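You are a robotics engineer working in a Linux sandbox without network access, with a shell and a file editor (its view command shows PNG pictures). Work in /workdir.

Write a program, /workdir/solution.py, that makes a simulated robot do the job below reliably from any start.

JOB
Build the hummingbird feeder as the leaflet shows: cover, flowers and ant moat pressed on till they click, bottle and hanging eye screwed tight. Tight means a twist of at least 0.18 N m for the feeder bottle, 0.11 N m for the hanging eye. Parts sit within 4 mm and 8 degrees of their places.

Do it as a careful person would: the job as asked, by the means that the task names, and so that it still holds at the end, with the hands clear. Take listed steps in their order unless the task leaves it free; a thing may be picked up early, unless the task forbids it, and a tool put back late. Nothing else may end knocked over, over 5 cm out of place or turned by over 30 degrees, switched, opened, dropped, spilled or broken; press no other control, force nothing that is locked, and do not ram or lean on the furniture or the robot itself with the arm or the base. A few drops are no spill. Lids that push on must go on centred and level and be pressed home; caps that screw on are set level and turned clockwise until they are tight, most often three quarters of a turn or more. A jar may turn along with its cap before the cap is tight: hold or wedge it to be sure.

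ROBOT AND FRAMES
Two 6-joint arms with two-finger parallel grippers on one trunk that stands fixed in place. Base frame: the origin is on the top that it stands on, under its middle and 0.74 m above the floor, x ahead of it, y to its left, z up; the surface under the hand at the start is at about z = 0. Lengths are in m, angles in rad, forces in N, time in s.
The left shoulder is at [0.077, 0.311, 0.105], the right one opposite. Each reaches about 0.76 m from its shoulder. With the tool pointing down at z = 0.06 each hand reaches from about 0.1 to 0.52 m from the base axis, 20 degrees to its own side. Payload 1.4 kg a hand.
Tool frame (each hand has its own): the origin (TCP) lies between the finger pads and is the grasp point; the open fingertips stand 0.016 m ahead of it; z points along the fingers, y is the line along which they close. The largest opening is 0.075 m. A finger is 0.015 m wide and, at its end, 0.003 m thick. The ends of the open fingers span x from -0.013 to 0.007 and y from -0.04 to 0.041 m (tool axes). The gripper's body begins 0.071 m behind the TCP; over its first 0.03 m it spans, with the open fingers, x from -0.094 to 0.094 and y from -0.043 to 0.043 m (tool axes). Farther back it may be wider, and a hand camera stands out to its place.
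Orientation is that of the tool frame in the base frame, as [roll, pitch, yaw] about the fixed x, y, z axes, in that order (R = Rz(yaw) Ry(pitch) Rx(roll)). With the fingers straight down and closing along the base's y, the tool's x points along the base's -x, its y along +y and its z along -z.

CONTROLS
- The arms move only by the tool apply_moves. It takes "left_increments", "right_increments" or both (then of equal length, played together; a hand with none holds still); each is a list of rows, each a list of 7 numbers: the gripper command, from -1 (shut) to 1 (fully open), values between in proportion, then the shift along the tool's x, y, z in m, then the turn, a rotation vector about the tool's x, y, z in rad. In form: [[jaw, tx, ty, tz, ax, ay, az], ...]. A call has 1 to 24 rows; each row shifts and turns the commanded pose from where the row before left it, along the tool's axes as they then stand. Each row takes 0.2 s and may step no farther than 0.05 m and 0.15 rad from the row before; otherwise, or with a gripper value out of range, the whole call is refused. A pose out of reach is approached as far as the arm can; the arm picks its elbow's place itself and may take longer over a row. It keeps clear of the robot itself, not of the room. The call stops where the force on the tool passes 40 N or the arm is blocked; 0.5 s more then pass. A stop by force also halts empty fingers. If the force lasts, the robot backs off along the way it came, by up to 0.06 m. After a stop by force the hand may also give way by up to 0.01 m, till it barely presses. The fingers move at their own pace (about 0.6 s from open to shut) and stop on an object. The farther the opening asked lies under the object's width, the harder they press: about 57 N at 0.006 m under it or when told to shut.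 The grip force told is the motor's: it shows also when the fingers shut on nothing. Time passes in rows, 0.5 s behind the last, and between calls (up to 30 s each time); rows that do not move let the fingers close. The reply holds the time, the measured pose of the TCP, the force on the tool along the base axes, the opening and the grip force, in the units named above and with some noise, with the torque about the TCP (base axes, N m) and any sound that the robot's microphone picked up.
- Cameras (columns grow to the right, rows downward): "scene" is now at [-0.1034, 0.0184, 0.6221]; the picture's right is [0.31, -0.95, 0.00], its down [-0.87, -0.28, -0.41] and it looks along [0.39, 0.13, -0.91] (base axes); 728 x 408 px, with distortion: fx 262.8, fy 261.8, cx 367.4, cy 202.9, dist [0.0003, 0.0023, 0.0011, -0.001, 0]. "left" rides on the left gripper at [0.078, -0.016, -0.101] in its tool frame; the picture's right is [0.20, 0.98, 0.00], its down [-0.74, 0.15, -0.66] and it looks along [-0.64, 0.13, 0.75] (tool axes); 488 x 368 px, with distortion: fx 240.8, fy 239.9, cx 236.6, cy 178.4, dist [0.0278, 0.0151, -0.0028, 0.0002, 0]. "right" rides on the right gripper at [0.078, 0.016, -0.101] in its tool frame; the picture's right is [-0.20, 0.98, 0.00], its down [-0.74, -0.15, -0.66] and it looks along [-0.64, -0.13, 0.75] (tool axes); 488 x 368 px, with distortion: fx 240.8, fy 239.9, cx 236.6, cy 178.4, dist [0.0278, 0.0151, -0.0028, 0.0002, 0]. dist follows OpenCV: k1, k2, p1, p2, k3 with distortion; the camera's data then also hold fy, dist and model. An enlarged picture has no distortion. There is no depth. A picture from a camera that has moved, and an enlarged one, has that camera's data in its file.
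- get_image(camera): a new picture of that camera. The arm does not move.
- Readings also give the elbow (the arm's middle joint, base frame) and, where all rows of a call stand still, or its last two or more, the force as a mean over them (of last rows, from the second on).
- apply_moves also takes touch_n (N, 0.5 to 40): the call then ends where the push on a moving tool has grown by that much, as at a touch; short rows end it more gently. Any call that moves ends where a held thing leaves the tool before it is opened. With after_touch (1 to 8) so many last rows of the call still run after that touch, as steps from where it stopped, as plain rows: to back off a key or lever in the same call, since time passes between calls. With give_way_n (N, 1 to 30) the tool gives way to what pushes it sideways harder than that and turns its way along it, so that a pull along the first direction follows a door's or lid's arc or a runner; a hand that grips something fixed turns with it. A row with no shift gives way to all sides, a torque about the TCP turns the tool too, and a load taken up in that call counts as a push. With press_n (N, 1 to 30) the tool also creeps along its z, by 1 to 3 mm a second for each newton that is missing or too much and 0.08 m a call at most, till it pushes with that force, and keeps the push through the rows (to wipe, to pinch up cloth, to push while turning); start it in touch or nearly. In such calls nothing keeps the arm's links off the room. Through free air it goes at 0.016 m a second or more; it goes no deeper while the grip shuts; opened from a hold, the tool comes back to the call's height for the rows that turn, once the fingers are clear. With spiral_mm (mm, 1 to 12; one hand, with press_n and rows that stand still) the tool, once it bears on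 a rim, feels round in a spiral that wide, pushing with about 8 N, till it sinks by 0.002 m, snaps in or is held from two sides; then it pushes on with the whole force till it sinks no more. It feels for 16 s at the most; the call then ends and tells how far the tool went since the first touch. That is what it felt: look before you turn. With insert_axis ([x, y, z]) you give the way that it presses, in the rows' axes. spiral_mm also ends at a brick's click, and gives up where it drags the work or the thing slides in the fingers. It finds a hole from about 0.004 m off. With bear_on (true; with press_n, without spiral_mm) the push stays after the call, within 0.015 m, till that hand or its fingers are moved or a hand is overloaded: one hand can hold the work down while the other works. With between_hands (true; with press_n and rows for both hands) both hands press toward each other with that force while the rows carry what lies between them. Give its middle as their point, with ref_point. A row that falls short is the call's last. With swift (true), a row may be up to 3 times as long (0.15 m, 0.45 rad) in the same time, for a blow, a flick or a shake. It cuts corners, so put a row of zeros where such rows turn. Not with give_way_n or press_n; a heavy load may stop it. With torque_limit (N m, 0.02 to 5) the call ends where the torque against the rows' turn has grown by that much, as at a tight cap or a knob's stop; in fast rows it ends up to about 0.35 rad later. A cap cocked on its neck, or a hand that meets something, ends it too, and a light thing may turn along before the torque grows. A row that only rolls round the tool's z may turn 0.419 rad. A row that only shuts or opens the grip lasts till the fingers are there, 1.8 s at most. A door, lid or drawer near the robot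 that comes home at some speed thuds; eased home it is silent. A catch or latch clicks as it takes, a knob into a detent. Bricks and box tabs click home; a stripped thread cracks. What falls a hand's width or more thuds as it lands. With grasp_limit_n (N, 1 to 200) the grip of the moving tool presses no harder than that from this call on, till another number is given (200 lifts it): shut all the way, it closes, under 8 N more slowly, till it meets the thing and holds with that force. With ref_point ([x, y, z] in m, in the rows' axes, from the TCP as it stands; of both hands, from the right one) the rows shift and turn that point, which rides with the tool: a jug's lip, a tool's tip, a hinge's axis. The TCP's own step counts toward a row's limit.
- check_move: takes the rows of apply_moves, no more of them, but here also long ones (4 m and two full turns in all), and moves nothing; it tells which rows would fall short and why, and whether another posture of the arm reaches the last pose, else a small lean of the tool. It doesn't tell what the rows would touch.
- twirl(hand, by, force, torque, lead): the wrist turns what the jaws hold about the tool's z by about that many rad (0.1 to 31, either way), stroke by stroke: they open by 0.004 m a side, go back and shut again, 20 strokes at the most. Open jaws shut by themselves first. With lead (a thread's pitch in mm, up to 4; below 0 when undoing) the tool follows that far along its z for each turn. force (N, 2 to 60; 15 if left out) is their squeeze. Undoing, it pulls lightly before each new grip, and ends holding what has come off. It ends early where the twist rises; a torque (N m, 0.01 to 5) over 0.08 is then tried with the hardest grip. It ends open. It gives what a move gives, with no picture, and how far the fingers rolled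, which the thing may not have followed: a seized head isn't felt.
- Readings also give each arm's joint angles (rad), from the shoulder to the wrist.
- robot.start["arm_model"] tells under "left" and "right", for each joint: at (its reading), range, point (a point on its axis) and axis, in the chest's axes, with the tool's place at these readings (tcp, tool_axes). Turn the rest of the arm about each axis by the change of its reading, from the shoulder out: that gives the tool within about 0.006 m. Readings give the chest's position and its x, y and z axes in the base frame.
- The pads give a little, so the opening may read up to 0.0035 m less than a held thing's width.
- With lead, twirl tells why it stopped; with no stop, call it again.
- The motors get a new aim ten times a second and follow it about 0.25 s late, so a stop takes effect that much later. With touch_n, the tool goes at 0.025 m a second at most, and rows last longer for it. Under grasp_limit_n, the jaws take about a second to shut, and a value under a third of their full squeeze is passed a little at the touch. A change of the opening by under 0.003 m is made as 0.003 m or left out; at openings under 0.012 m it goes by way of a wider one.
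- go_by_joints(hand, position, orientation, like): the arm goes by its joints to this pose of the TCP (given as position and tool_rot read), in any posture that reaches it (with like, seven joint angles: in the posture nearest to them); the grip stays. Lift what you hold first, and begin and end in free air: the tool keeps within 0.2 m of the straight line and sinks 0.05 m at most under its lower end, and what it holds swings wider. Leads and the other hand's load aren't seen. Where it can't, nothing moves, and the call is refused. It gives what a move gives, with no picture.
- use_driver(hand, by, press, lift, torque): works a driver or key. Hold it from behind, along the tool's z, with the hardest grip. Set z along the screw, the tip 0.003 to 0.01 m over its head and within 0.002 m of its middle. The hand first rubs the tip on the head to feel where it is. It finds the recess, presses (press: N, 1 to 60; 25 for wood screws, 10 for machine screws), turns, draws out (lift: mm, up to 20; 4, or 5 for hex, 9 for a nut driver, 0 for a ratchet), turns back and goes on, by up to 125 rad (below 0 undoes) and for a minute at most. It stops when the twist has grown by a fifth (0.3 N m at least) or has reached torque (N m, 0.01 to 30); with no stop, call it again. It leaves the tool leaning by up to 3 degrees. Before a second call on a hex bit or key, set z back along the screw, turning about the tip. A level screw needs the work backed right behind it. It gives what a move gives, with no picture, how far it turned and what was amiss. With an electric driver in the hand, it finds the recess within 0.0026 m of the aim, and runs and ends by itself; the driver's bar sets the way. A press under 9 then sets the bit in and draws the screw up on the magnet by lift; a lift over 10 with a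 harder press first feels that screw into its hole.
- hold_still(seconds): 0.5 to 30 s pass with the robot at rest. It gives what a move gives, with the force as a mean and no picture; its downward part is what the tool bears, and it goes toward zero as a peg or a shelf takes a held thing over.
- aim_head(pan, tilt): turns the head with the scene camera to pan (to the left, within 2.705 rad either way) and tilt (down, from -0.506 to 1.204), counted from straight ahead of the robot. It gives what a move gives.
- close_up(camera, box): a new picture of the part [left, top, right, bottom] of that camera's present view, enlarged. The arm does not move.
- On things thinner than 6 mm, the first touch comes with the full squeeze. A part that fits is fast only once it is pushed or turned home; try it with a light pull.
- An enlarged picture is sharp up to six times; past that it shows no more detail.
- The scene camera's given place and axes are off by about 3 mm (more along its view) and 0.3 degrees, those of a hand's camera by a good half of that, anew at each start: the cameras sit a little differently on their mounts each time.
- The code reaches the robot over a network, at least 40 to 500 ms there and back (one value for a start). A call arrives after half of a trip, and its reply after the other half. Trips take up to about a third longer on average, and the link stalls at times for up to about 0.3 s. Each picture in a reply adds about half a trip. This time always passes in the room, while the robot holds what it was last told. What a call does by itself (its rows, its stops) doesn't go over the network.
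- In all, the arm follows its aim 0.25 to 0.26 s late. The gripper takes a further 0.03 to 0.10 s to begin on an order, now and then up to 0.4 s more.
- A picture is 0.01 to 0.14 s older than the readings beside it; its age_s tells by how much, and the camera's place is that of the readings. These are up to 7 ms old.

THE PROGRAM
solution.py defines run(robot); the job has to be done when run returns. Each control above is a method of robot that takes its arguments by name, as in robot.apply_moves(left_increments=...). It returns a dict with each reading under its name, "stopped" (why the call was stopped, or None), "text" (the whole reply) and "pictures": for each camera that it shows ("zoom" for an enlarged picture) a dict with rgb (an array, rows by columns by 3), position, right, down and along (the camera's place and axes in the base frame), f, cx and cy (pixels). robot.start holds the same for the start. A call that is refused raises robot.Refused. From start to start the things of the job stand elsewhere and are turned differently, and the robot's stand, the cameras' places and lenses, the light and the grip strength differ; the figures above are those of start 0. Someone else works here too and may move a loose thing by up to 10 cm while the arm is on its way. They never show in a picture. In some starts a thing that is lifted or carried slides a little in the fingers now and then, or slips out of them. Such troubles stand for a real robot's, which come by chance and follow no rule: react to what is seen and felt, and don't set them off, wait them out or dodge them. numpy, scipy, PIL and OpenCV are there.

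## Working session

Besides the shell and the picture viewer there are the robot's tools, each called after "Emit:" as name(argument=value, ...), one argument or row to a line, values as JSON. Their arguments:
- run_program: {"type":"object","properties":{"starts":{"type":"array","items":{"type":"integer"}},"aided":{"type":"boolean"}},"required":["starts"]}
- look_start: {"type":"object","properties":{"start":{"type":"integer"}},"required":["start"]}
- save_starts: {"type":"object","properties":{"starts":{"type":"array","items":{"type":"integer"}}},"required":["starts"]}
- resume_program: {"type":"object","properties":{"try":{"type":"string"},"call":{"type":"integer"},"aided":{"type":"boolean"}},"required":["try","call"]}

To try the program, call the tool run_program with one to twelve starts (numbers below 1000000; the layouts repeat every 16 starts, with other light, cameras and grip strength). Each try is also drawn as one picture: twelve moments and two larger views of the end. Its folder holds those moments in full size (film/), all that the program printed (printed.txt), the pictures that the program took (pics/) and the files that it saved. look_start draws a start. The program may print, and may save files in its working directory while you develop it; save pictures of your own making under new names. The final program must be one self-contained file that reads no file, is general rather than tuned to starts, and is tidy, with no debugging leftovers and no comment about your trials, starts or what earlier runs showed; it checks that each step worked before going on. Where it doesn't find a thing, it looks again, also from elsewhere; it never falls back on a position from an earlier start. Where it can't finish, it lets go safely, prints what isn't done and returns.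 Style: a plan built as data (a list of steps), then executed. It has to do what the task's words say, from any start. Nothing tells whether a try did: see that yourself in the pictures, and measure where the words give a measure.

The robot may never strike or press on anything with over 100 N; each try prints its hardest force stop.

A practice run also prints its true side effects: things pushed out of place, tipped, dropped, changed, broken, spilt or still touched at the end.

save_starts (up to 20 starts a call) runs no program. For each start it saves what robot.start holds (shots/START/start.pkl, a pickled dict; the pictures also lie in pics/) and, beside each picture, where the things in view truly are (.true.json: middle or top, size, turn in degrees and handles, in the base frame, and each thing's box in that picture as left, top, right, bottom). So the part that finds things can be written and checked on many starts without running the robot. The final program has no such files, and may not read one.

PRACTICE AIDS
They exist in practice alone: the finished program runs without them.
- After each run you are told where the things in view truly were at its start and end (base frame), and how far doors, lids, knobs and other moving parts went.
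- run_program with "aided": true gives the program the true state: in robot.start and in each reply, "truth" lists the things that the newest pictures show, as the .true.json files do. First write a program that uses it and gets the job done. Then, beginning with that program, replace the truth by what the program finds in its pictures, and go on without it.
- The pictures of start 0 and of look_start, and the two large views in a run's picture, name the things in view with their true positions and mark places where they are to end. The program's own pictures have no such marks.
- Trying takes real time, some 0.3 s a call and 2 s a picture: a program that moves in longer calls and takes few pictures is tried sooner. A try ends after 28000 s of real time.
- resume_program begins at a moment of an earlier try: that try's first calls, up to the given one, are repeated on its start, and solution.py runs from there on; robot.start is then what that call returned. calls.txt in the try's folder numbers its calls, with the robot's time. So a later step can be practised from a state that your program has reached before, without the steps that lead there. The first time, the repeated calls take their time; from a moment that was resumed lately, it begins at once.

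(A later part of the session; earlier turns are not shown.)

```bash
cd /workdir && ls . src dev runs tmp | head -100 && cat src/a_geometry.py
```

```text
.:
dev
mont.py
pics
runs
shots
solution.py
src
start0
tmp

dev:
__pycache__
ba.py
data.py
kin0.py
models0.py
rig0.py
viz.py

runs:
002_start0
003_start0
004_start0
005_start0
006_start12
006_start5
007_start12

src:
a_geometry.py
c_vision.py

tmp:
a.png
a.py
arm_12.pkl
arm_t5.pkl
b.png
b.py
c.png
c.py
d.png
dishV.pkl
parts.pkl
import itertools
from dataclasses import dataclass, field

import cv2
import numpy as np
from scipy.optimize import least_squares
from scipy.spatial import ConvexHull
from scipy.spatial.transform import Rotation

MM = 0.001
DEG = np.pi / 180
UP = np.array([0.0, 0.0, 1.0])


# --------------------------------------------------------------------------------------
# Rigid motions
# --------------------------------------------------------------------------------------

def rot(vector):
    return cv2.Rodrigues(np.asarray(vector, float))[0]


def rotvec(matrix):
    return Rotation.from_matrix(matrix[:3, :3]).as_rotvec()


def pose(place=(0, 0, 0), turn=None):
    T = np.eye(4)
    T[:3, 3] = place
    if turn is not None:
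        T[:3, :3] = turn[:3, :3] if np.ndim(turn) == 2 else rot(turn)
    return T


def spin(angle):
    return pose(turn=[0, 0, angle])


def inv(T):
    return pose(-T[:3, :3].T @ T[:3, 3], T[:3, :3].T)


def apply(T, points):
    return np.asarray(points, float) @ T[:3, :3].T + T[:3, 3]


def nudge(T, step):
    """T shifted by step[:3] and turned about its own origin by step[3:], in its parent's axes."""
    return pose(T[:3, 3] + step[:3], rot(step[3:]) @ T[:3, :3])


def gap(A, B):
    """The step for which nudge(A, step) is B."""
    return np.r_[B[:3, 3] - A[:3, 3], rotvec(B[:3, :3] @ A[:3, :3].T)]


def raised(T, height):
    return pose(UP * height) @ T


def skew(v):
    return np.array([[0, -v[2], v[1]], [v[2], 0, -v[0]], [-v[1], v[0], 0.0]])


def norm(v):
    return np.linalg.norm(v, axis=-1)


def unit(v):
    v = np.asarray(v, float)
    return v / np.maximum(norm(v), 1e-12)[..., None]


def wrap(angle, period=2 * np.pi):
    return (angle + period / 2) % period - period / 2


def heading(T):
    return np.arctan2(T[1, 0] - T[0, 1], T[0, 0] + T[1, 1])


def lean(T):
    return np.arccos(np.clip(T[2, 2], -1, 1))


def around(count, phase=0.0):
    a = phase + 2 * np.pi * np.arange(count) / count
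    return np.c_[np.cos(a), np.sin(a), np.zeros(count)]


# --------------------------------------------------------------------------------------
# Shapes: the edges that a thing shows, and the solids that hide edges behind them
# --------------------------------------------------------------------------------------

class Shape:
    """Built in millimetres, used in metres. An edge sample is a point, its tangent, the normals
    of the two faces that meet there, the radius of its rounding and whether it is a crease."""

    def __init__(self, colour=None, spacing=1.0):
        self.colour = colour
        self.spacing = spacing
        self.edges = np.zeros((0, 14))
        self.lathes = []
        self.triangles = np.zeros((0, 3, 3))

    def _add(self, frame, points, tangent, first, second, rounding, crease):
        R = frame[:3, :3]
        columns = [apply(frame, points) * MM]
        columns += [np.broadcast_to(v, points.shape) @ R.T for v in (tangent, first, second)]
        columns += [np.full((len(points), 1), float(v)) for v in (rounding * MM, crease)]
        self.edges = np.vstack([self.edges, np.hstack(columns)])
        low, high = self.edges[:, :3].min(0), self.edges[:, :3].max(0)
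        self.centre = (low + high) / 2
        self.radius = (norm(self.edges[:, :3] - self.centre) + self.edges[:, 12]).max()

    def line(self, a, b, first, second, rounding=0.0, crease=True, frame=np.eye(4)):
        a, b = np.asarray(a, float), np.asarray(b, float)
        count = int(norm(b - a) / self.spacing + 0.713)
        if count:
            along = (np.arange(count)[:, None] + 0.5) / count
            self._add(frame, a + along * (b - a), unit(b - a), first, second, rounding, crease)
        return self

    def circle(self, radius, z, first=(0, 1), second=(0, 1), crease=True, frame=np.eye(4)):
        out = around(int(2 * np.pi * radius / self.spacing) + 6)
        self._add(frame, out * radius + UP * z, np.cross(UP, out), out * first[0] + UP * first[1],
                  out * second[0] + UP * second[1], 0, crease)
        return self

    def lathe(self, profile, opaque=True, frame=np.eye(4)):
        """A solid of revolution; the (radius, z) profile runs anticlockwise."""
        corners = np.array(profile, float)
        ends = np.roll(corners, -1, 0)
        normals = unit((ends - corners)[:, ::-1] * [1, -1])
        out, before, after = around(120), around(120, -np.pi / 120), around(120, np.pi / 120)
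        for i, (a, b, n) in enumerate(zip(corners, ends, normals)):
            if a[0] > 0:
                self.circle(*a, normals[i - 1], n, normals[i - 1] @ n < 0.85, frame)
            count = int(abs(b[1] - a[1]) / self.spacing + 0.213)
            for k in range(count if a[0] + b[0] > 0 else 0):
                r, z = a + (b - a) * (k + 0.5) / count
                self._add(frame, out * r + UP * z, UP * n[0] - out * n[1],
                          before * n[0] + UP * n[1], after * n[0] + UP * n[1], 0, False)
        if opaque:
            self.lathes.append((inv(pose(frame[:3, 3] * MM, frame)), corners * MM, ends * MM))
        return self

    def prism(self, outline, bottom, top, rounding=0.0, frame=np.eye(4), opaque=True):
        """An upright solid over an anticlockwise outline, grown all round by its rounding."""
        low = np.c_[np.array(outline, float), np.full(len(outline), float(bottom))]
        high = low + UP * (top - bottom)
        normals = unit(np.cross(np.roll(low, -1, 0) - low, UP))
        for i, n in enumerate(normals):
            j = (i + 1) % len(low)
            self.line(low[i], low[j], n, -UP, rounding, not rounding, frame)
            self.line(high[i], high[j], n, UP, rounding, not rounding, frame)
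            crease = not rounding and normals[i - 1] @ n < 0.5
            self.line(low[i], high[i], normals[i - 1], n, rounding, crease, frame)
        return self.hull(np.vstack([low, high]), frame) if opaque else self

    def box(self, x, y, z, rounding=0.0, frame=np.eye(4)):
        (x0, x1), (y0, y1), (z0, z1) = [(min(v) + rounding, max(v) - rounding) for v in (x, y, z)]
        self.prism([(x0, y0), (x1, y0), (x1, y1), (x0, y1)], z0, z1, rounding, frame, opaque=False)
        return self.block(*[(min(v) + 0.3 * rounding, max(v) - 0.3 * rounding) for v in (x, y, z)], frame)

    def block(self, x, y, z, frame=np.eye(4)):
        return self.hull(list(itertools.product(x, y, z)), frame)

    def hull(self, points, frame=np.eye(4)):
        """A convex solid that hides things but has no edges of its own."""
        points = apply(frame, points) * MM
        self.triangles = np.vstack([self.triangles, points[ConvexHull(points).simplices]])
        return self

    def outline(self, eye, rows=None):
        """The edges that face an eye: their rows, points, tangents, outward directions and
        whether they lie on the silhouette."""
        e = self.edges
        sight = eye - e[:, :3]
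        front1, front2 = (e[:, 6:9] * sight).sum(1) > 0, (e[:, 9:12] * sight).sum(1) > 0
        limb = front1 != front2
        if rows is None:
            rows = np.flatnonzero(limb | ((e[:, 13] > 0) & front1))
        e, limb = e[rows], limb[rows]
        out = unit(e[:, 6:9] + e[:, 9:12])
        side = unit(np.cross(e[:, 3:6], sight[rows]))
        side *= np.sign((side * out).sum(1))[:, None]
        out = np.where(limb[:, None], side, out)
        return rows, e[:, :3] + out * e[:, 12:13], e[:, 3:6], out, limb

    def hides(self, eye, points):
        """Whether the solids lie between the eye and each point."""
        hidden = np.zeros(len(points), bool)
        ray = points - eye
        reach = np.clip(ray @ (self.centre - eye) / (ray * ray).sum(1), 0, 1)
        near = np.flatnonzero(norm(eye + ray * reach[:, None] - self.centre) < self.radius + 2 * MM)
        if not len(near):
            return hidden
        with np.errstate(divide="ignore", invalid="ignore"):
            for frame, a, b in self.lathes:
                hidden[near] |= self._meets_lathe(apply(frame, eye), ray[near] @ frame[:3, :3].T, a, b)
            if len(self.triangles):
                hidden[near] |= self._meets_triangles(eye, ray[near])
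        return hidden

    @staticmethod
    def _meets_lathe(eye, ray, starts, ends):
        dd, de, ee = (ray[:, :2] ** 2).sum(1), ray[:, :2] @ eye[:2], eye[:2] @ eye[:2]
        met = np.zeros(len(ray), bool)
        for (r0, z0), (r1, z1) in zip(starts, ends):
            if abs(z1 - z0) < 1e-5:
                t = (z0 - eye[2]) / ray[:, 2]
                rr = ee + 2 * t * de + t * t * dd
                met |= (t > 0) & (t < 1) & ((rr - r0 * r0) * (rr - r1 * r1) < 0)
            elif r0 + r1 > 0:
                slope = (r1 - r0) / (z1 - z0)
                u, v = r0 + slope * (eye[2] - z0), slope * ray[:, 2]
                a, b = dd - v * v, de - u * v
                root = np.sqrt(b * b - a * (ee - u * u))
                for t in ((-b - root) / a, (-b + root) / a):
                    z = eye[2] + t * ray[:, 2]
                    met |= (t > 0) & (t < 1) & ((z - z0) * (z - z1) < 0)
        return met

    def _meets_triangles(self, eye, ray):
        a = self.triangles[:, 0]
        e1, e2, s = self.triangles[:, 1] - a, self.triangles[:, 2] - a, eye - a
        n = np.cross(e1, e2)
        det = -ray @ n.T
        u, v, t = ray @ np.cross(e2, s).T / det, ray @ np.cross(s, e1).T / det, (s * n).sum(1) / det
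        return ((u >= 0) & (v >= 0) & (u + v <= 1) & (t > 0) & (t < 1)).any(1)
```

```bash
cd /workdir && cat src/c_vision.py && cat dev/models0.py dev/ba.py
```

```text
from a_geometry import *  # BUILD


# --------------------------------------------------------------------------------------
# Pictures, and fitting shapes to their edges
# --------------------------------------------------------------------------------------

COLOURS = {
    "red": (lambda r, g, b: r - g - 0.8 * np.maximum(g - b, 0), 0.10, 0.35),
    "green": (lambda r, g, b: np.minimum(g - r, 2 * (g - b)), 0.08, 0.28),
    "yellow": (lambda r, g, b: np.minimum(g, r) - b - 0.5 * np.abs(r - g), 0.40, 0.70),
    "black": (lambda r, g, b: -np.maximum(r, g) - 2 * np.abs(r - b), -5.3, -4.8),
}


@dataclass
class Fit:
    """A thing's pose in a camera's frame, and how well the picture bears it out."""
    pose: np.ndarray
    information: np.ndarray
    pull: np.ndarray
    support: float
    count: int


class Picture:
    """An enlarged picture, which has no distortion."""

    def __init__(self, data):
        self.rgb = np.ascontiguousarray(data["rgb"], np.uint8)
        self.image = cv2.GaussianBlur(self.rgb.astype(np.float32), (0, 0), 0.7)
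        self.height, self.width = self.rgb.shape[:2]
        self.f = float(data["f"])
        self.middle = np.array([data["cx"], data["cy"]], float) - 0.5
        axes = np.array([data["right"], data["down"], data["along"]], float).T
        self.told = pose(data["position"], Rotation.from_matrix(axes).as_matrix())
        self.tone = np.log(self.image + 20)
        self._colours = {}

    def colour(self, name):
        """For each pixel, how far (0 to 1) it has the named colour."""
        if name not in self._colours:
            r, g, b = self.tone.transpose(2, 0, 1)
            measure, low, high = COLOURS[name]
            self._colours[name] = np.clip((measure(r, g, b) - low) / (high - low), 0, 1).astype(np.float32)
        return self._colours[name]

    def project(self, points):
        return points[..., :2] / points[..., 2:] * self.f + self.middle

    def rays(self, pixels):
        flat = (np.asarray(pixels, float) - self.middle) / self.f
        return np.concatenate([flat, np.ones_like(flat[..., :1])], -1)

    def contains(self, pixels, margin=3):
        return ((pixels > margin) & (pixels < [self.width - 1 - margin, self.height - 1 - margin])).all(-1)

    @staticmethod
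    def sample(image, pixels):
        return cv2.remap(image, np.asarray(pixels, np.float32), None, cv2.INTER_LINEAR,
                         borderMode=cv2.BORDER_REPLICATE)

    def visible_edges(self, shape, T, blockers, apart=2.5):
        """Rows, points, tangents and outward directions (in the shape's frame) of the edges in view,
        and whether each borders on the background. blockers are (shape, pose in the camera's frame)."""
        eye = inv(T)[:3, 3]
        found = shape.outline(eye)
        points = apply(T, found[1])
        pixels = self.project(points)
        keep = np.flatnonzero((points[:, 2] > 0.02) & self.contains(pixels))
        cells = np.floor(pixels[keep] / apart) @ [1, 4096]
        keep = keep[np.unique(cells, return_index=True)[1]]
        lifted = found[1] + found[3] * 0.15 * MM
        for other, at in [(shape, T), *blockers]:
            if len(keep):
                back = inv(at)
                keep = keep[~other.hides(back[:3, 3], apply(back @ T, lifted[keep]))]
        rows, points, tangents, out, limb = [v[keep] for v in found]
        limb[limb] = ~shape.hides(eye, eye + 3 * (lifted[keep][limb] - eye))
        return rows, points, tangents, out, limb

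    def trace(self, T, points, tangents, out):
        """Pixels and outward normals of edge samples, and how each moves along its normal with T."""
        p = apply(T, points)
        plane = np.cross(p, tangents @ T[:3, :3].T)
        plane *= np.where((plane * (out @ T[:3, :3].T)).sum(1) < 0, -1, 1)[:, None]
        plane /= np.maximum(norm(plane[:, :2]), 1e-9)[:, None]
        shift = plane * self.f / p[:, 2:]
        return self.project(p), plane[:, :2], np.hstack([shift, np.cross(p - T[:3, 3], shift)])

    def crossings(self, pixels, normals, reach, colour, outer, keep=4):
        """Offsets and strengths of the clearest edges along each normal, favouring those that have
        the thing's colour on the sides where it should be."""
        steps = np.arange(-reach - 2, reach + 3)
        line = pixels[:, None] + normals[:, None] * steps[:, None]
        across = normals[:, None, ::-1] * [1, -1]
        profile = sum(self.sample(self.image, line + across * k) for k in (-1.5, 0, 1.5)) / 3
        slope = norm(profile[:, 2:] - profile[:, :-2]) / 2
        left, mid, right = slope[:, :-2], slope[:, 1:-1], slope[:, 2:]
        floor = max(1.0, 2.2 * np.percentile(slope, 15))
        strength = np.where((mid > left) & (mid >= right) & (mid > floor), mid, 0)
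        strength /= strength + 1.5 * floor + 0.04 * profile[:, 2:-2].max(2)
        ringing = mid < 0.22 * cv2.dilate(mid, np.ones((1, 9), np.uint8))
        strength[ringing] *= 0.25
        if colour:
            has = self.sample(self.colour(colour), line)
            inside, outside = has[:, :-4], has[:, 4:]
            strength *= (0.1 + 0.9 * inside) * np.where(outer[:, None], 1 - 0.8 * outside, 0.1 + 0.9 * outside)
        offsets = steps[2:-2] + (right - left) / np.maximum(4 * mid - 2 * left - 2 * right, 1e-9)
        best = np.argsort(-strength, 1)[:, :keep]
        strength = np.take_along_axis(strength, best, 1)
        return np.where(strength > 0, np.take_along_axis(offsets, best, 1), 1e3), strength

    def best_shift(self, pixels, normals, reach):
        """The shift, within reach, that lays edge samples best on the picture's edges, and its score."""
        step = max(1.0, reach / 14)
        tone = cv2.GaussianBlur(self.tone, (0, 0), 0.6 * step)
        gx, gy = [cv2.Sobel(tone, cv2.CV_32F, *d, scale=step / 8) for d in ((1, 0), (0, 1))]
        tensor = np.dstack([(gx * gx).sum(2), (gx * gy).sum(2), (gy * gy).sum(2)])
        tensor /= (tensor[..., 0] + tensor[..., 2] + 0.06 ** 2)[..., None]
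        some = slice(None, None, len(pixels) // 400 + 1)
        pixels, (nx, ny) = pixels[some], normals[some].T
        ticks = np.arange(-round(reach / step), round(reach / step) + 1) * step
        shifts = np.array(list(itertools.product(ticks, ticks)))
        seen = cv2.remap(tensor, (shifts[:, None] + pixels).astype(np.float32), None, cv2.INTER_LINEAR)
        score = (seen * np.c_[nx * nx - ny * ny, 4 * nx * ny, ny * ny - nx * nx]).sum(2).clip(0).mean(1)
        best = np.argmax(score * (1 - 0.1 * (norm(shifts) / reach) ** 2))
        return shifts[best], score[best]

    def fit(self, shape, expected, spread, blockers=(), reach=0.0, start=None):
        """Fit a shape's pose in the camera's frame. spread is the covariance of the expected pose;
        the shape is first sought within reach (m) across the view."""
        T = expected if start is None else start
        stiffness = np.linalg.inv(spread)
        nothing = Fit(T, np.zeros((6, 6)), np.zeros(6), 0.0, 0)
        depth = apply(T, shape.centre)[2]
        if depth < 0.03:
            return nothing
        if reach:
            edges = self.visible_edges(shape, T, blockers)
            if len(edges[0]) < 12:
                return nothing
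            shift, _ = self.best_shift(*self.trace(T, *edges[1:4])[:2], max(3.0, reach * self.f / depth))
            across = np.c_[np.eye(2), -apply(T, shape.centre)[:2] / depth]
            across = across @ np.c_[np.eye(3), -skew(T[:3, :3] @ shape.centre)]
            gain = spread @ across.T @ np.linalg.inv(across @ spread @ across.T)
            T = nudge(T, gain @ shift * depth / self.f)
        for scale in (5.0, 3.5, 2.2, 1.4, 1.0, 0.8):
            if scale in (5.0, 2.2, 1.0):
                edges = self.visible_edges(shape, T, blockers)
                if len(edges[0]) < 12:
                    return nothing
            pixels, normals, J = self.trace(T, *edges[1:4])
            offsets, strength = self.crossings(pixels, normals, int(2 * scale + 5), shape.colour, edges[4])
            trust = min(1.0, 60 / len(J)) / (0.5 * scale) ** 2
            step, back = np.zeros(6), gap(T, expected)
            for _ in range(5):
                likely = strength * np.exp(-0.5 * ((offsets - (J @ step)[:, None]) / scale) ** 2)
                share = likely / (likely.sum(1, keepdims=True) + 0.2)
                information = (J.T * share.sum(1)) @ J * trust
                pull = J.T @ (share * offsets).sum(1) * trust
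                step = np.linalg.solve(information + stiffness, pull + stiffness @ back)
            T = nudge(T, step)
        support = np.minimum(1, 4 * (strength * (np.abs(offsets - (J @ step)[:, None]) < 1.2)).max(1)).mean()
        return Fit(T, information, pull - information @ step, support, len(J))
from viz import *
def dish(p):
    s=Shape('red',1.2).lathe([(0,p['z0']),(p['R'],p['z0']),(p['R'],p['H']),(p['Ri']+p['c'],p['H']),(p['Ri'],p['H']-p['cz']),(p['Ri'],p['fl']),(p['rp'],p['fl']),(p['rp'],p['hp']-p['cpz']),(p['rp']-p['cp'],p['hp']),(0,p['hp'])])
    for k in range(4):
        F=spin(k*np.pi/2);w,ws,wn,x0,x1,x2=p['w'],p['ws'],p['wn'],p['x0'],p['x1'],p['x2']
        s.box((55,p['xl']),(-p['wl'],p['wl']),(0,p['hl']),frame=F)
        s.prism([(55,-w),(x2,-w),(x2,-wn),(x1,-wn),(x1,-ws),(x0,-ws),(x0,ws),(x1,ws),(x1,wn),(x2,wn),(x2,w),(55,w)],p['hl'],p['hb'],frame=F,opaque=False)
        for g in (1,-1):
            s.block((55,x2),(g*ws,g*w),(0,p['hb']),F).block((x1,x2),(g*wn,g*w),(0,p['hb']),F).block((57,79),(g*12,g*28),(-1,8),F)
    return s
DISH=dict(R=57.4,Ri=54.4,H=28,c=1.2,cz=1.2,fl=3,rp=8.6,hp=17,cp=1.8,cpz=1.8,w=12.3,wl=12.3,ws=7.4,wn=3.5,x0=58.8,x1=65.6,x2=69.6,hl=12,hb=24,xl=77.8)
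DISH.update(R=58,Ri=55,H=28,c=0.8,cz=0.8,rp=8.95,cp=2,cpz=2,x0=59.23,x1=66.18,x2=69.8,hl=11.66,hb=24.82,wn=3.37,ws=7.38,w=12.41,wl=12.34,xl=78.02,fl=4,hp=18,z0=0.9)
def valve(p):
    return Shape(None,0.8).lathe([(p['r'],0),(p['R'],0),(p['R'],p['t']),(p['Rh'],p['t']),(p['Rh'],p['H']),(p['r']+p['c'],p['H']),(p['r'],p['H']-p['c'])])
VALVE=dict(R=27,t=3,Rh=13.5,H=18,r=9.6,c=0.8)
def cover(p):
    s=Shape('red',1.0).lathe([(p['rf'],p['zb']),(51,p['zb']),(51,0),(54.5,0),(54.5,p['zb']),(p['R'],p['zb']),(p['R'],p['zt']),(p['Rc'],p['zt']),(p['Rc'],p['H']),(p['rc']+p['c'],p['H']),(p['rc'],p['H']-p['c']),(p['rc'],p['zf']),(p['rf'],p['zf'])])
    for d in around(4,np.pi/4): s.circle(p['rh'],p['zt'],frame=pose(d*p['Rh']))
    return s
COVER=dict(R=66.5,zb=8,zt=11,Rc=20,rc=15.2,c=1,H=28,zf=11,rf=9,rh=5,Rh=40)
def moat(p):
    return Shape('green',0.8).lathe([(6,0),(p['Rs'],0),(p['Rs'],p['zs']),(p['R'],p['zs']),(p['R'],p['H']),(p['Ri'],p['H']),(p['Ri'],p['zf']),(p['Rb'],p['zf']),(p['Rb'],p['Hb']),(p['r']+p['c'],p['Hb']),(p['r'],p['Hb']-p['c']),(p['r'],20),(0,20),(0,12),(6,12)])
MOAT=dict(R=25,Rs=14,zs=12,H=33,Ri=22.3,zf=15,Rb=9,Hb=33,r=4.3,c=0.8)
def ring(p):
    return Shape('black',0.6).lathe([(p['r'],0),(p['R'],0),(p['R'],p['H']),(p['r'],p['H'])])
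RING=dict(R=14.5,r=9,H=4)
def star(a,b,n=48,ph=0):
    u=around(n,ph);return u[:,:2]*(a+b*np.cos(6*2*np.pi*np.arange(n)/n))[:,None]
def flower(p):
    s=Shape('yellow',0.7).lathe([(0,0),(p['rs'],0),(p['rs'],p['zs']),(p['Rb'],p['zs']),(p['Rb'],p['zh']),(0,p['zh'])])
    s.prism(star(p['R']-p['b'],p['b']),p['zh'],p['H'],opaque=False)
    for k in range(2): s.hull([(*q,z) for q in (around(3,k*np.pi/3)*13.5)[:,:2] for z in (p['zh'],p['H'])])
    s.hull([(*q,z) for q in (around(6,np.pi/6)*10.5)[:,:2] for z in (p['zh'],p['H'])])
    o=star(p['ri']-p['bi'],p['bi'])
    for a,b in zip(o,np.roll(o,-1,0)): s.line((*a,p['H']),(*b,p['H']),UP,UP)
    return s
FLOWER=dict(R=14,b=1.5,zh=16,H=19,Rb=8,zs=8,rs=4.7,ri=5.3,bi=0.7)
def perch(p):
    s=Shape('green',0.7)
    s.box((p['xb'],p['L']),(-p['wb'],p['wb']),(0,p['hb']),p['rb'])
    s.box((2,p['xb']+2.5),(-p['ws'],p['ws']),(0,p['hs']),p['rs'])
    s.box((0,p['xf']),(-p['wf'],p['wf']),(0,p['hf']),p['rf'])
    return s
PERCH=dict(L=39,xb=32,wb=22,hb=10,rb=2,ws=3,hs=10,rs=0.8,xf=6,wf=7,hf=10,rf=0.8)
def bottle(p):
    s=Shape(None,1.0).lathe([(0,0),(p['rn'],0),(p['rn'],p['zn']),(0,p['zn'])]).lathe([(0,p['zt']),(p['rs'],p['zt']),(p['rs'],p['H']-p['c']),(p['rs']-p['c'],p['H']),(0,p['H'])])
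    s.lathe([(p['R']-.01,p['z0']-.1),(p['R'],p['z0']),(p['R'],p['z1']),(p['R']-.01,p['z1']+.1)],opaque=False)
    for k in 'abc': s.circle(p['Rr'],p[k]-p['w'],(1,0),(1,0)).circle(p['Rr'],p[k]+p['w'],(1,0),(1,0))
    return s
BOTTLE=dict(R=28,Rr=28,rn=14.5,zn=22,zt=97,rs=6,H=109,c=1,z0=36,z1=86,a=48,b=62,w=0.5,cc=0)
from viz import *
def ba(make,p,free,views,scales=(3,2,1.5,1,1,0.8,0.8),prior=2.0,verbose=True):
    """views: list of dict(P,T,[T0,S],[block])"""
    p=dict(p);p0=dict(p);n=len(free)
    for sc in scales:
        sh=make(p);shs=[]
        for k in free:
            for d in (1e-3,-1e-3):
                q=dict(p);q[k]+=d;s2=make(q)
                if len(s2.edges)==len(sh.edges):break
            shs.append((s2,d))
        D=[]
        for v in views:
            T=v['T'];DD=[]
            for P in [v['P']]+v.get('more',[]):
                e=P.visible_edges(sh,T,v.get('block',()))
                if len(e[0])<3: continue
                px,nr,J=P.trace(T,*e[1:4]);eye=inv(T)[:3,3]
                G=np.array([((P.project(apply(T,s2.outline(eye,e[0])[1]))-px)*nr).sum(1)/d for s2,d in shs]).T.reshape(len(px),n)
                G[np.abs(G)>200]=0
                off,st=P.crossings(px,nr,int(2*sc+5),sh.colour,e[4]);DD.append((np.hstack([J,G]),off,st))
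            D.append([np.vstack(x) for x in zip(*DD)])
        N=6*len(views)+n;x=np.zeros(N)
        for it in range(6):
            H=np.zeros((N,N));b=np.zeros(N)
            for i,(v,(J,off,st)) in enumerate(zip(views,D)):
                ix=np.r_[6*i:6*i+6,N-n:N]
                r=off-(J@x[ix])[:,None];l=st*np.exp(-.5*(r/sc)**2);shr=l/(l.sum(1,keepdims=True)+.2)
                H[np.ix_(ix,ix)]+=(J.T*shr.sum(1))@J/sc**2;b[ix]+=J.T@(shr*off).sum(1)/sc**2
                v['sup']=np.minimum(1,4*(st*(np.abs(r)<1.2)).max(1)).mean()
                K=np.linalg.inv(v['S']) if 'S' in v else np.eye(6)*1e2
                H[6*i:6*i+6,6*i:6*i+6]+=K;b[6*i:6*i+6]+=K@gap(v['T'],v.get('T0',v['T']))
            H[N-n:,N-n:]+=np.eye(n)/prior**2;b[N-n:]+=np.array([p0[k]-p[k] for k in free])/prior**2
            x=np.linalg.solve(H,b)
        for i,v in enumerate(views): v['T']=nudge(v['T'],x[6*i:6*i+6])
        for k,d in zip(free,x[N-n:]):p[k]+=d
    sd=np.sqrt(np.diag(np.linalg.inv(H))[N-n:])
    if verbose:
        print(' '.join(f'{k}={p[k]:.2f}({s:.2f})' for k,s in zip(free,sd)));print('sup',np.array([v['sup'] for v in views]))
    return p
def search(P,sh,T0,S,reach,n=6,seed=0):
    rs=np.random.RandomState(seed);best=None
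    for i in range(n):
        T=nudge(T0,rs.multivariate_normal(np.zeros(6),S)*(0.6 if i else 0))
        f=P.fit(sh,T0,S,reach=reach,start=T);f=P.fit(sh,T0,S,start=f.pose)
        if best is None or f.support*f.count**.3>best.support*best.count**.3:best=f
    return best
```

```bash
cd /workdir && cat dev/kin0.py dev/rig0.py dev/data.py dev/viz.py mont.py; cat solution.py
```

```text
import numpy as np
from scipy.spatial.transform import Rotation as Ro
def rot(v): return Ro.from_rotvec(v).as_matrix()
def pose(R,p):
    T=np.eye(4);T[:3,:3]=R;T[:3,3]=p;return T
class Kin:
    def __init__(s,start,side):
        m=start['arm_model'][side]; use=[0,1,3,4,5,6]; c=np.array(start['chest position'])
        s.q0=np.array(m['at'])[use]; s.pt=np.array(m['point'])[use]+c
        a=np.array(m['axis'])[use]; s.ax=a/np.linalg.norm(a,axis=1)[:,None]
        s.rng=np.array(m['range'])[use]
        s.T0=pose(Ro.from_matrix(np.array(m['tool_axes']).T).as_matrix(),np.array(m['tcp'])+c)
    def fk(s,q,jac=False):
        T=np.eye(4);A=[];P=[]
        for i in range(6):
            A.append(T[:3,:3]@s.ax[i]);P.append(T[:3,:3]@s.pt[i]+T[:3,3])
            R=rot(s.ax[i]*(q[i]-s.q0[i]));T=T@pose(R,s.pt[i]-R@s.pt[i])
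        T=T@s.T0
        if not jac: return T
        A=np.array(A);P=np.array(P)
        return T,np.vstack([np.cross(A,T[:3,3]-P).T,A.T])
    def ik(s,T,q):
        q=np.array(q,float)
        for i in range(50):
            F,J=s.fk(q,True)
            e=np.r_[T[:3,3]-F[:3,3],Ro.from_matrix(T[:3,:3]@F[:3,:3].T).as_rotvec()]
            d=np.linalg.solve(J.T@J+1e-7*np.eye(6),J.T@e); q+=d*min(1,0.3/max(1e-9,abs(d).max()))
            if abs(e).max()<1e-8:break
        return q
def rd(r,side): return pose(Ro.from_euler('xyz',r[side+'_tool_rot']).as_matrix(),r[side+'_position'])
def rq(r,side): return np.array(r[side+'_joint angles'])[[0,1,3,4,5,6]]
from kin0 import *
import pickle,time,cv2
DOWN=np.diag([-1,1,-1.])
def down(yaw,tilt=0): return rot([0,0,yaw])@DOWN@rot([0,tilt,0])
def rv(R): return Ro.from_matrix(R).as_rotvec()
class Rig:
    def __init__(s,robot):
        s.r=robot; s.last=robot.start; s.log=[]; s.n=0
        s.K={h:Kin(robot.start,h) for h in ('left','right')}
        s.C={h:rd(robot.start,h) for h in s.K}; s.jaw={h:1. for h in s.K}
        s.qc={h:s.K[h].ik(s.C[h],rq(robot.start,h)) for h in s.K}
        s.cam={k:{a:b for a,b in p.items() if a!='rgb'}|{'shape':p['rgb'].shape} for k,p in robot.start['pictures'].items()}
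        s.mount={h:np.linalg.inv(s.C[h])@s.campose(s.cam[h]) for h in s.K}
        s.log.append(dict(n=0,name='start',reply={k:v for k,v in robot.start.items() if k!='pictures'}))
    def campose(s,p): return pose(Ro.from_matrix(np.array([p['right'],p['down'],p['along']]).T).as_matrix(),p['position'])
    def call(s,name,tag='',**k):
        t=time.time(); r=getattr(s.r,name)(**k); s.n+=1
        if 'left_position' in r: s.last=r
        s.log.append(dict(n=s.n,name=name,tag=tag,args=k,reply={k:v for k,v in r.items() if k!='pictures'},qc={h:s.qc[h].copy() for h in s.K},q={h:s.q(h) for h in s.K},dt=time.time()-t))
        return r
    def q(s,h): return s.K[h].ik(rd(s.last,h),rq(s.last,h))
    def rows(s,h,qs):
        out=[]
        for q in qs:
            T=s.K[h].fk(q); D=np.linalg.inv(s.C[h])@T; out.append([s.jaw[h],*map(float,D[:3,3]),*map(float,rv(D[:3,:3]))]); s.C[h]=T; s.qc[h]=np.array(q)
        return out
    def send(s,h,qs,tag='',**k):
        for i in range(0,len(qs),24):
            r=s.call('apply_moves',tag,**{h+'_increments':s.rows(h,qs[i:i+24])},**k)
            if r['stopped']: print('STOP',tag,r['stopped'])
        return r
    def path(s,h,Ts,step=0.04,ang=0.14):
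        qs=[];A=s.C[h];q=s.qc[h];K=s.K[h]
        for T in Ts:
            w=rv(T[:3,:3]@A[:3,:3].T);d=T[:3,3]-A[:3,3]
            n=int(max(np.linalg.norm(w)/ang,np.linalg.norm(d)/step))+1
            for i in range(1,n+1):
                q=K.ik(pose(rot(w*i/n)@A[:3,:3],A[:3,3]+d*i/n),q)
                qq=np.clip(q,K.rng[:,0]+0.01,K.rng[:,1]-0.01)
                pass
                qs.append(qq)
            A=T
        return qs
    def go(s,h,*Ts,tag='',**k): return s.send(h,s.path(h,Ts),tag,**k)
    def zoom(s,cam,p,rad,tag=''):
        c=s.cam[cam]; T=s.campose(c) if cam=='scene' else rd(s.last,cam)@s.mount[cam]
        x=T[:3,:3].T@(np.array(p)-T[:3,3]); u=c['cx']+c['f']*x[0]/x[2]; v=c['cy']+c['f']*x[1]/x[2]; H,W=c['shape'][:2]
        hh=min(max(c['f']*rad/x[2],H/12),H/2); hw=hh*W/H
        u=np.clip(u,hw,W-hw);v=np.clip(v,hh,H-hh)
        return s.call('close_up',tag,camera=cam,box=[int(round(a)) for a in (u-hw,v-hh,u+hw,v+hh)])
    def save(s): pickle.dump(s.log,open('log.pkl','wb'))
import pickle,glob,json,cv2,numpy as np
def load(run):
    L=pickle.load(open(f'{run}/log.pkl','rb'))
    fs=sorted(glob.glob(f'{run}/pics/*_zoom.png'),key=lambda f:int(f.split('/')[-1].split('_')[0]))
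    Z=[e for e in L if e['name']=='close_up']
    for e,f in zip(Z,fs): e['file']=f
    return L,Z
def pic(f):
    p=json.load(open(f[:-4]+'.json')); p={k:(np.array(v) if isinstance(v,list) else v) for k,v in p.items()}
    p['rgb']=cv2.imread(f)[:,:,::-1].copy(); return p
import sys;sys.path[:0]=['/workdir/src','/workdir/dev','/workdir']
from c_vision import *
from data import *
from mont import mont
np.set_printoptions(precision=2,suppress=True,linewidth=200)
def overlay(P,items,blockers=(),s=2,crop=True,gain=1.0):
    im=cv2.resize(np.clip(P.rgb[:,:,::-1]*gain,0,255).astype(np.uint8),None,fx=s,fy=s,interpolation=cv2.INTER_CUBIC);al=[]
    for i,(sh,T) in enumerate(items):
        e=P.visible_edges(sh,T,[x for j,x in enumerate(items) if j!=i]+list(blockers))
        px=(P.project(apply(T,e[1]))+0.5)*s-0.5;al.append(px)
        for p,l in zip(px,e[4]): cv2.circle(im,(int(p[0]*16),int(p[1]*16)),10,(0,255,255) if l else (255,255,0),-1,cv2.LINE_AA,4)
    al=np.vstack(al)
    if crop and len(al):
        lo=np.maximum(al.min(0)-20,0).astype(int);hi=(al.max(0)+20).astype(int);im=im[lo[1]:hi[1],lo[0]:hi[0]]
    return im
def ortho(P,T,z,half,res=0.0002,c=(0,0),grid=0.005):
    n=int(half/res);x,y=np.meshgrid(c[0]+np.arange(-n,n)*res,c[1]-np.arange(-n,n)*res)
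    im=P.sample(P.rgb[:,:,::-1].copy(),P.project(apply(T,np.dstack([x,y,0*x+z]))))
    m=(np.abs(wrap(x,grid))<res*.51)&(np.abs(wrap(y,grid))<res*1.6)|(np.abs(wrap(y,grid))<res*.51)&(np.abs(wrap(x,grid))<res*1.6)
    im[m]=(255,255,0);return im
import sys, cv2, numpy as np
def mont(files, cols, out, scale=1.0, label=True):
    ims=[cv2.imread(f) if isinstance(f,str) else f for f in files]
    if scale!=1: ims=[cv2.resize(i,None,fx=scale,fy=scale,interpolation=cv2.INTER_AREA if scale<1 else cv2.INTER_CUBIC) for i in ims]
    h=max(i.shape[0] for i in ims); w=max(i.shape[1] for i in ims)
    rows=(len(ims)+cols-1)//cols
    M=np.zeros((rows*h,cols*w,3),np.uint8)
    for k,i in enumerate(ims):
        r,c=divmod(k,cols); M[r*h:r*h+i.shape[0],c*w:c*w+i.shape[1]]=i
        if label and isinstance(files[k],str):
            cv2.putText(M,'/'.join(files[k].split('/')[-3::2])[-34:-4],(c*w+3,r*h+12),0,0.4,(0,255,255),1)
    cv2.imwrite(out,M)
if __name__=='__main__':
    mont(sys.argv[4:],int(sys.argv[2]),sys.argv[1],float(sys.argv[3]))
import sys;sys.path.insert(0,'/workdir/dev')
from rig0 import *
def run(robot):
    g=Rig(robot)
    try: go(g,robot)
    finally: g.save()
def go(g,robot):
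    L='left';K=g.K[L]
    g.go(L,pose(down(-0.6),[0.288,0.15,0.12]),pose(down(-0.6),[0.288,0.15,0.08]))
    q0=g.qc[L].copy();B=np.array([11,22,18,14,18,17])*1e-3;s=np.array([1,1,1,-1,1,1])
    for nm,prof in (('step',[1,1,1]),('ramp',[.25,.5,.75,1,1,1]),('ease',[.6,.8,.9,.95,.98,1,1,1])):
        for k in (0,0,0,0,1,2,3,4,5,6,7,8,9,10,11,12):
            e=q0+s*(B+k*1e-3);a=e-s*(2*B+0.02)
            g.send(L,[a,a,a]+[a+(e-a)*x for x in prof],nm)
    for k in (0,0,0,0,1,2,3,4,5,6,7,8,9,10,11,12):
        e=q0+s*k*1e-3
        g.send(L,[e+s*B*a*(-1)**i for i,a in enumerate(np.linspace(2.0,0.9,12))]+[e,e],'dither')
    e=q0+s*B;a=e-s*(2*B+0.02);g.send(L,[a,a,a,e,e,e]);h=e-s*B*0.5;g.send(L,[h,h],'pulse');r0=g.q(L)
    for amp in np.repeat(np.arange(1.0,2.01,0.1),3):
        hh=h+g.q(L)-r0
        g.send(L,[hh+s*B*(amp-0.5),hh,hh],'pulse')
```

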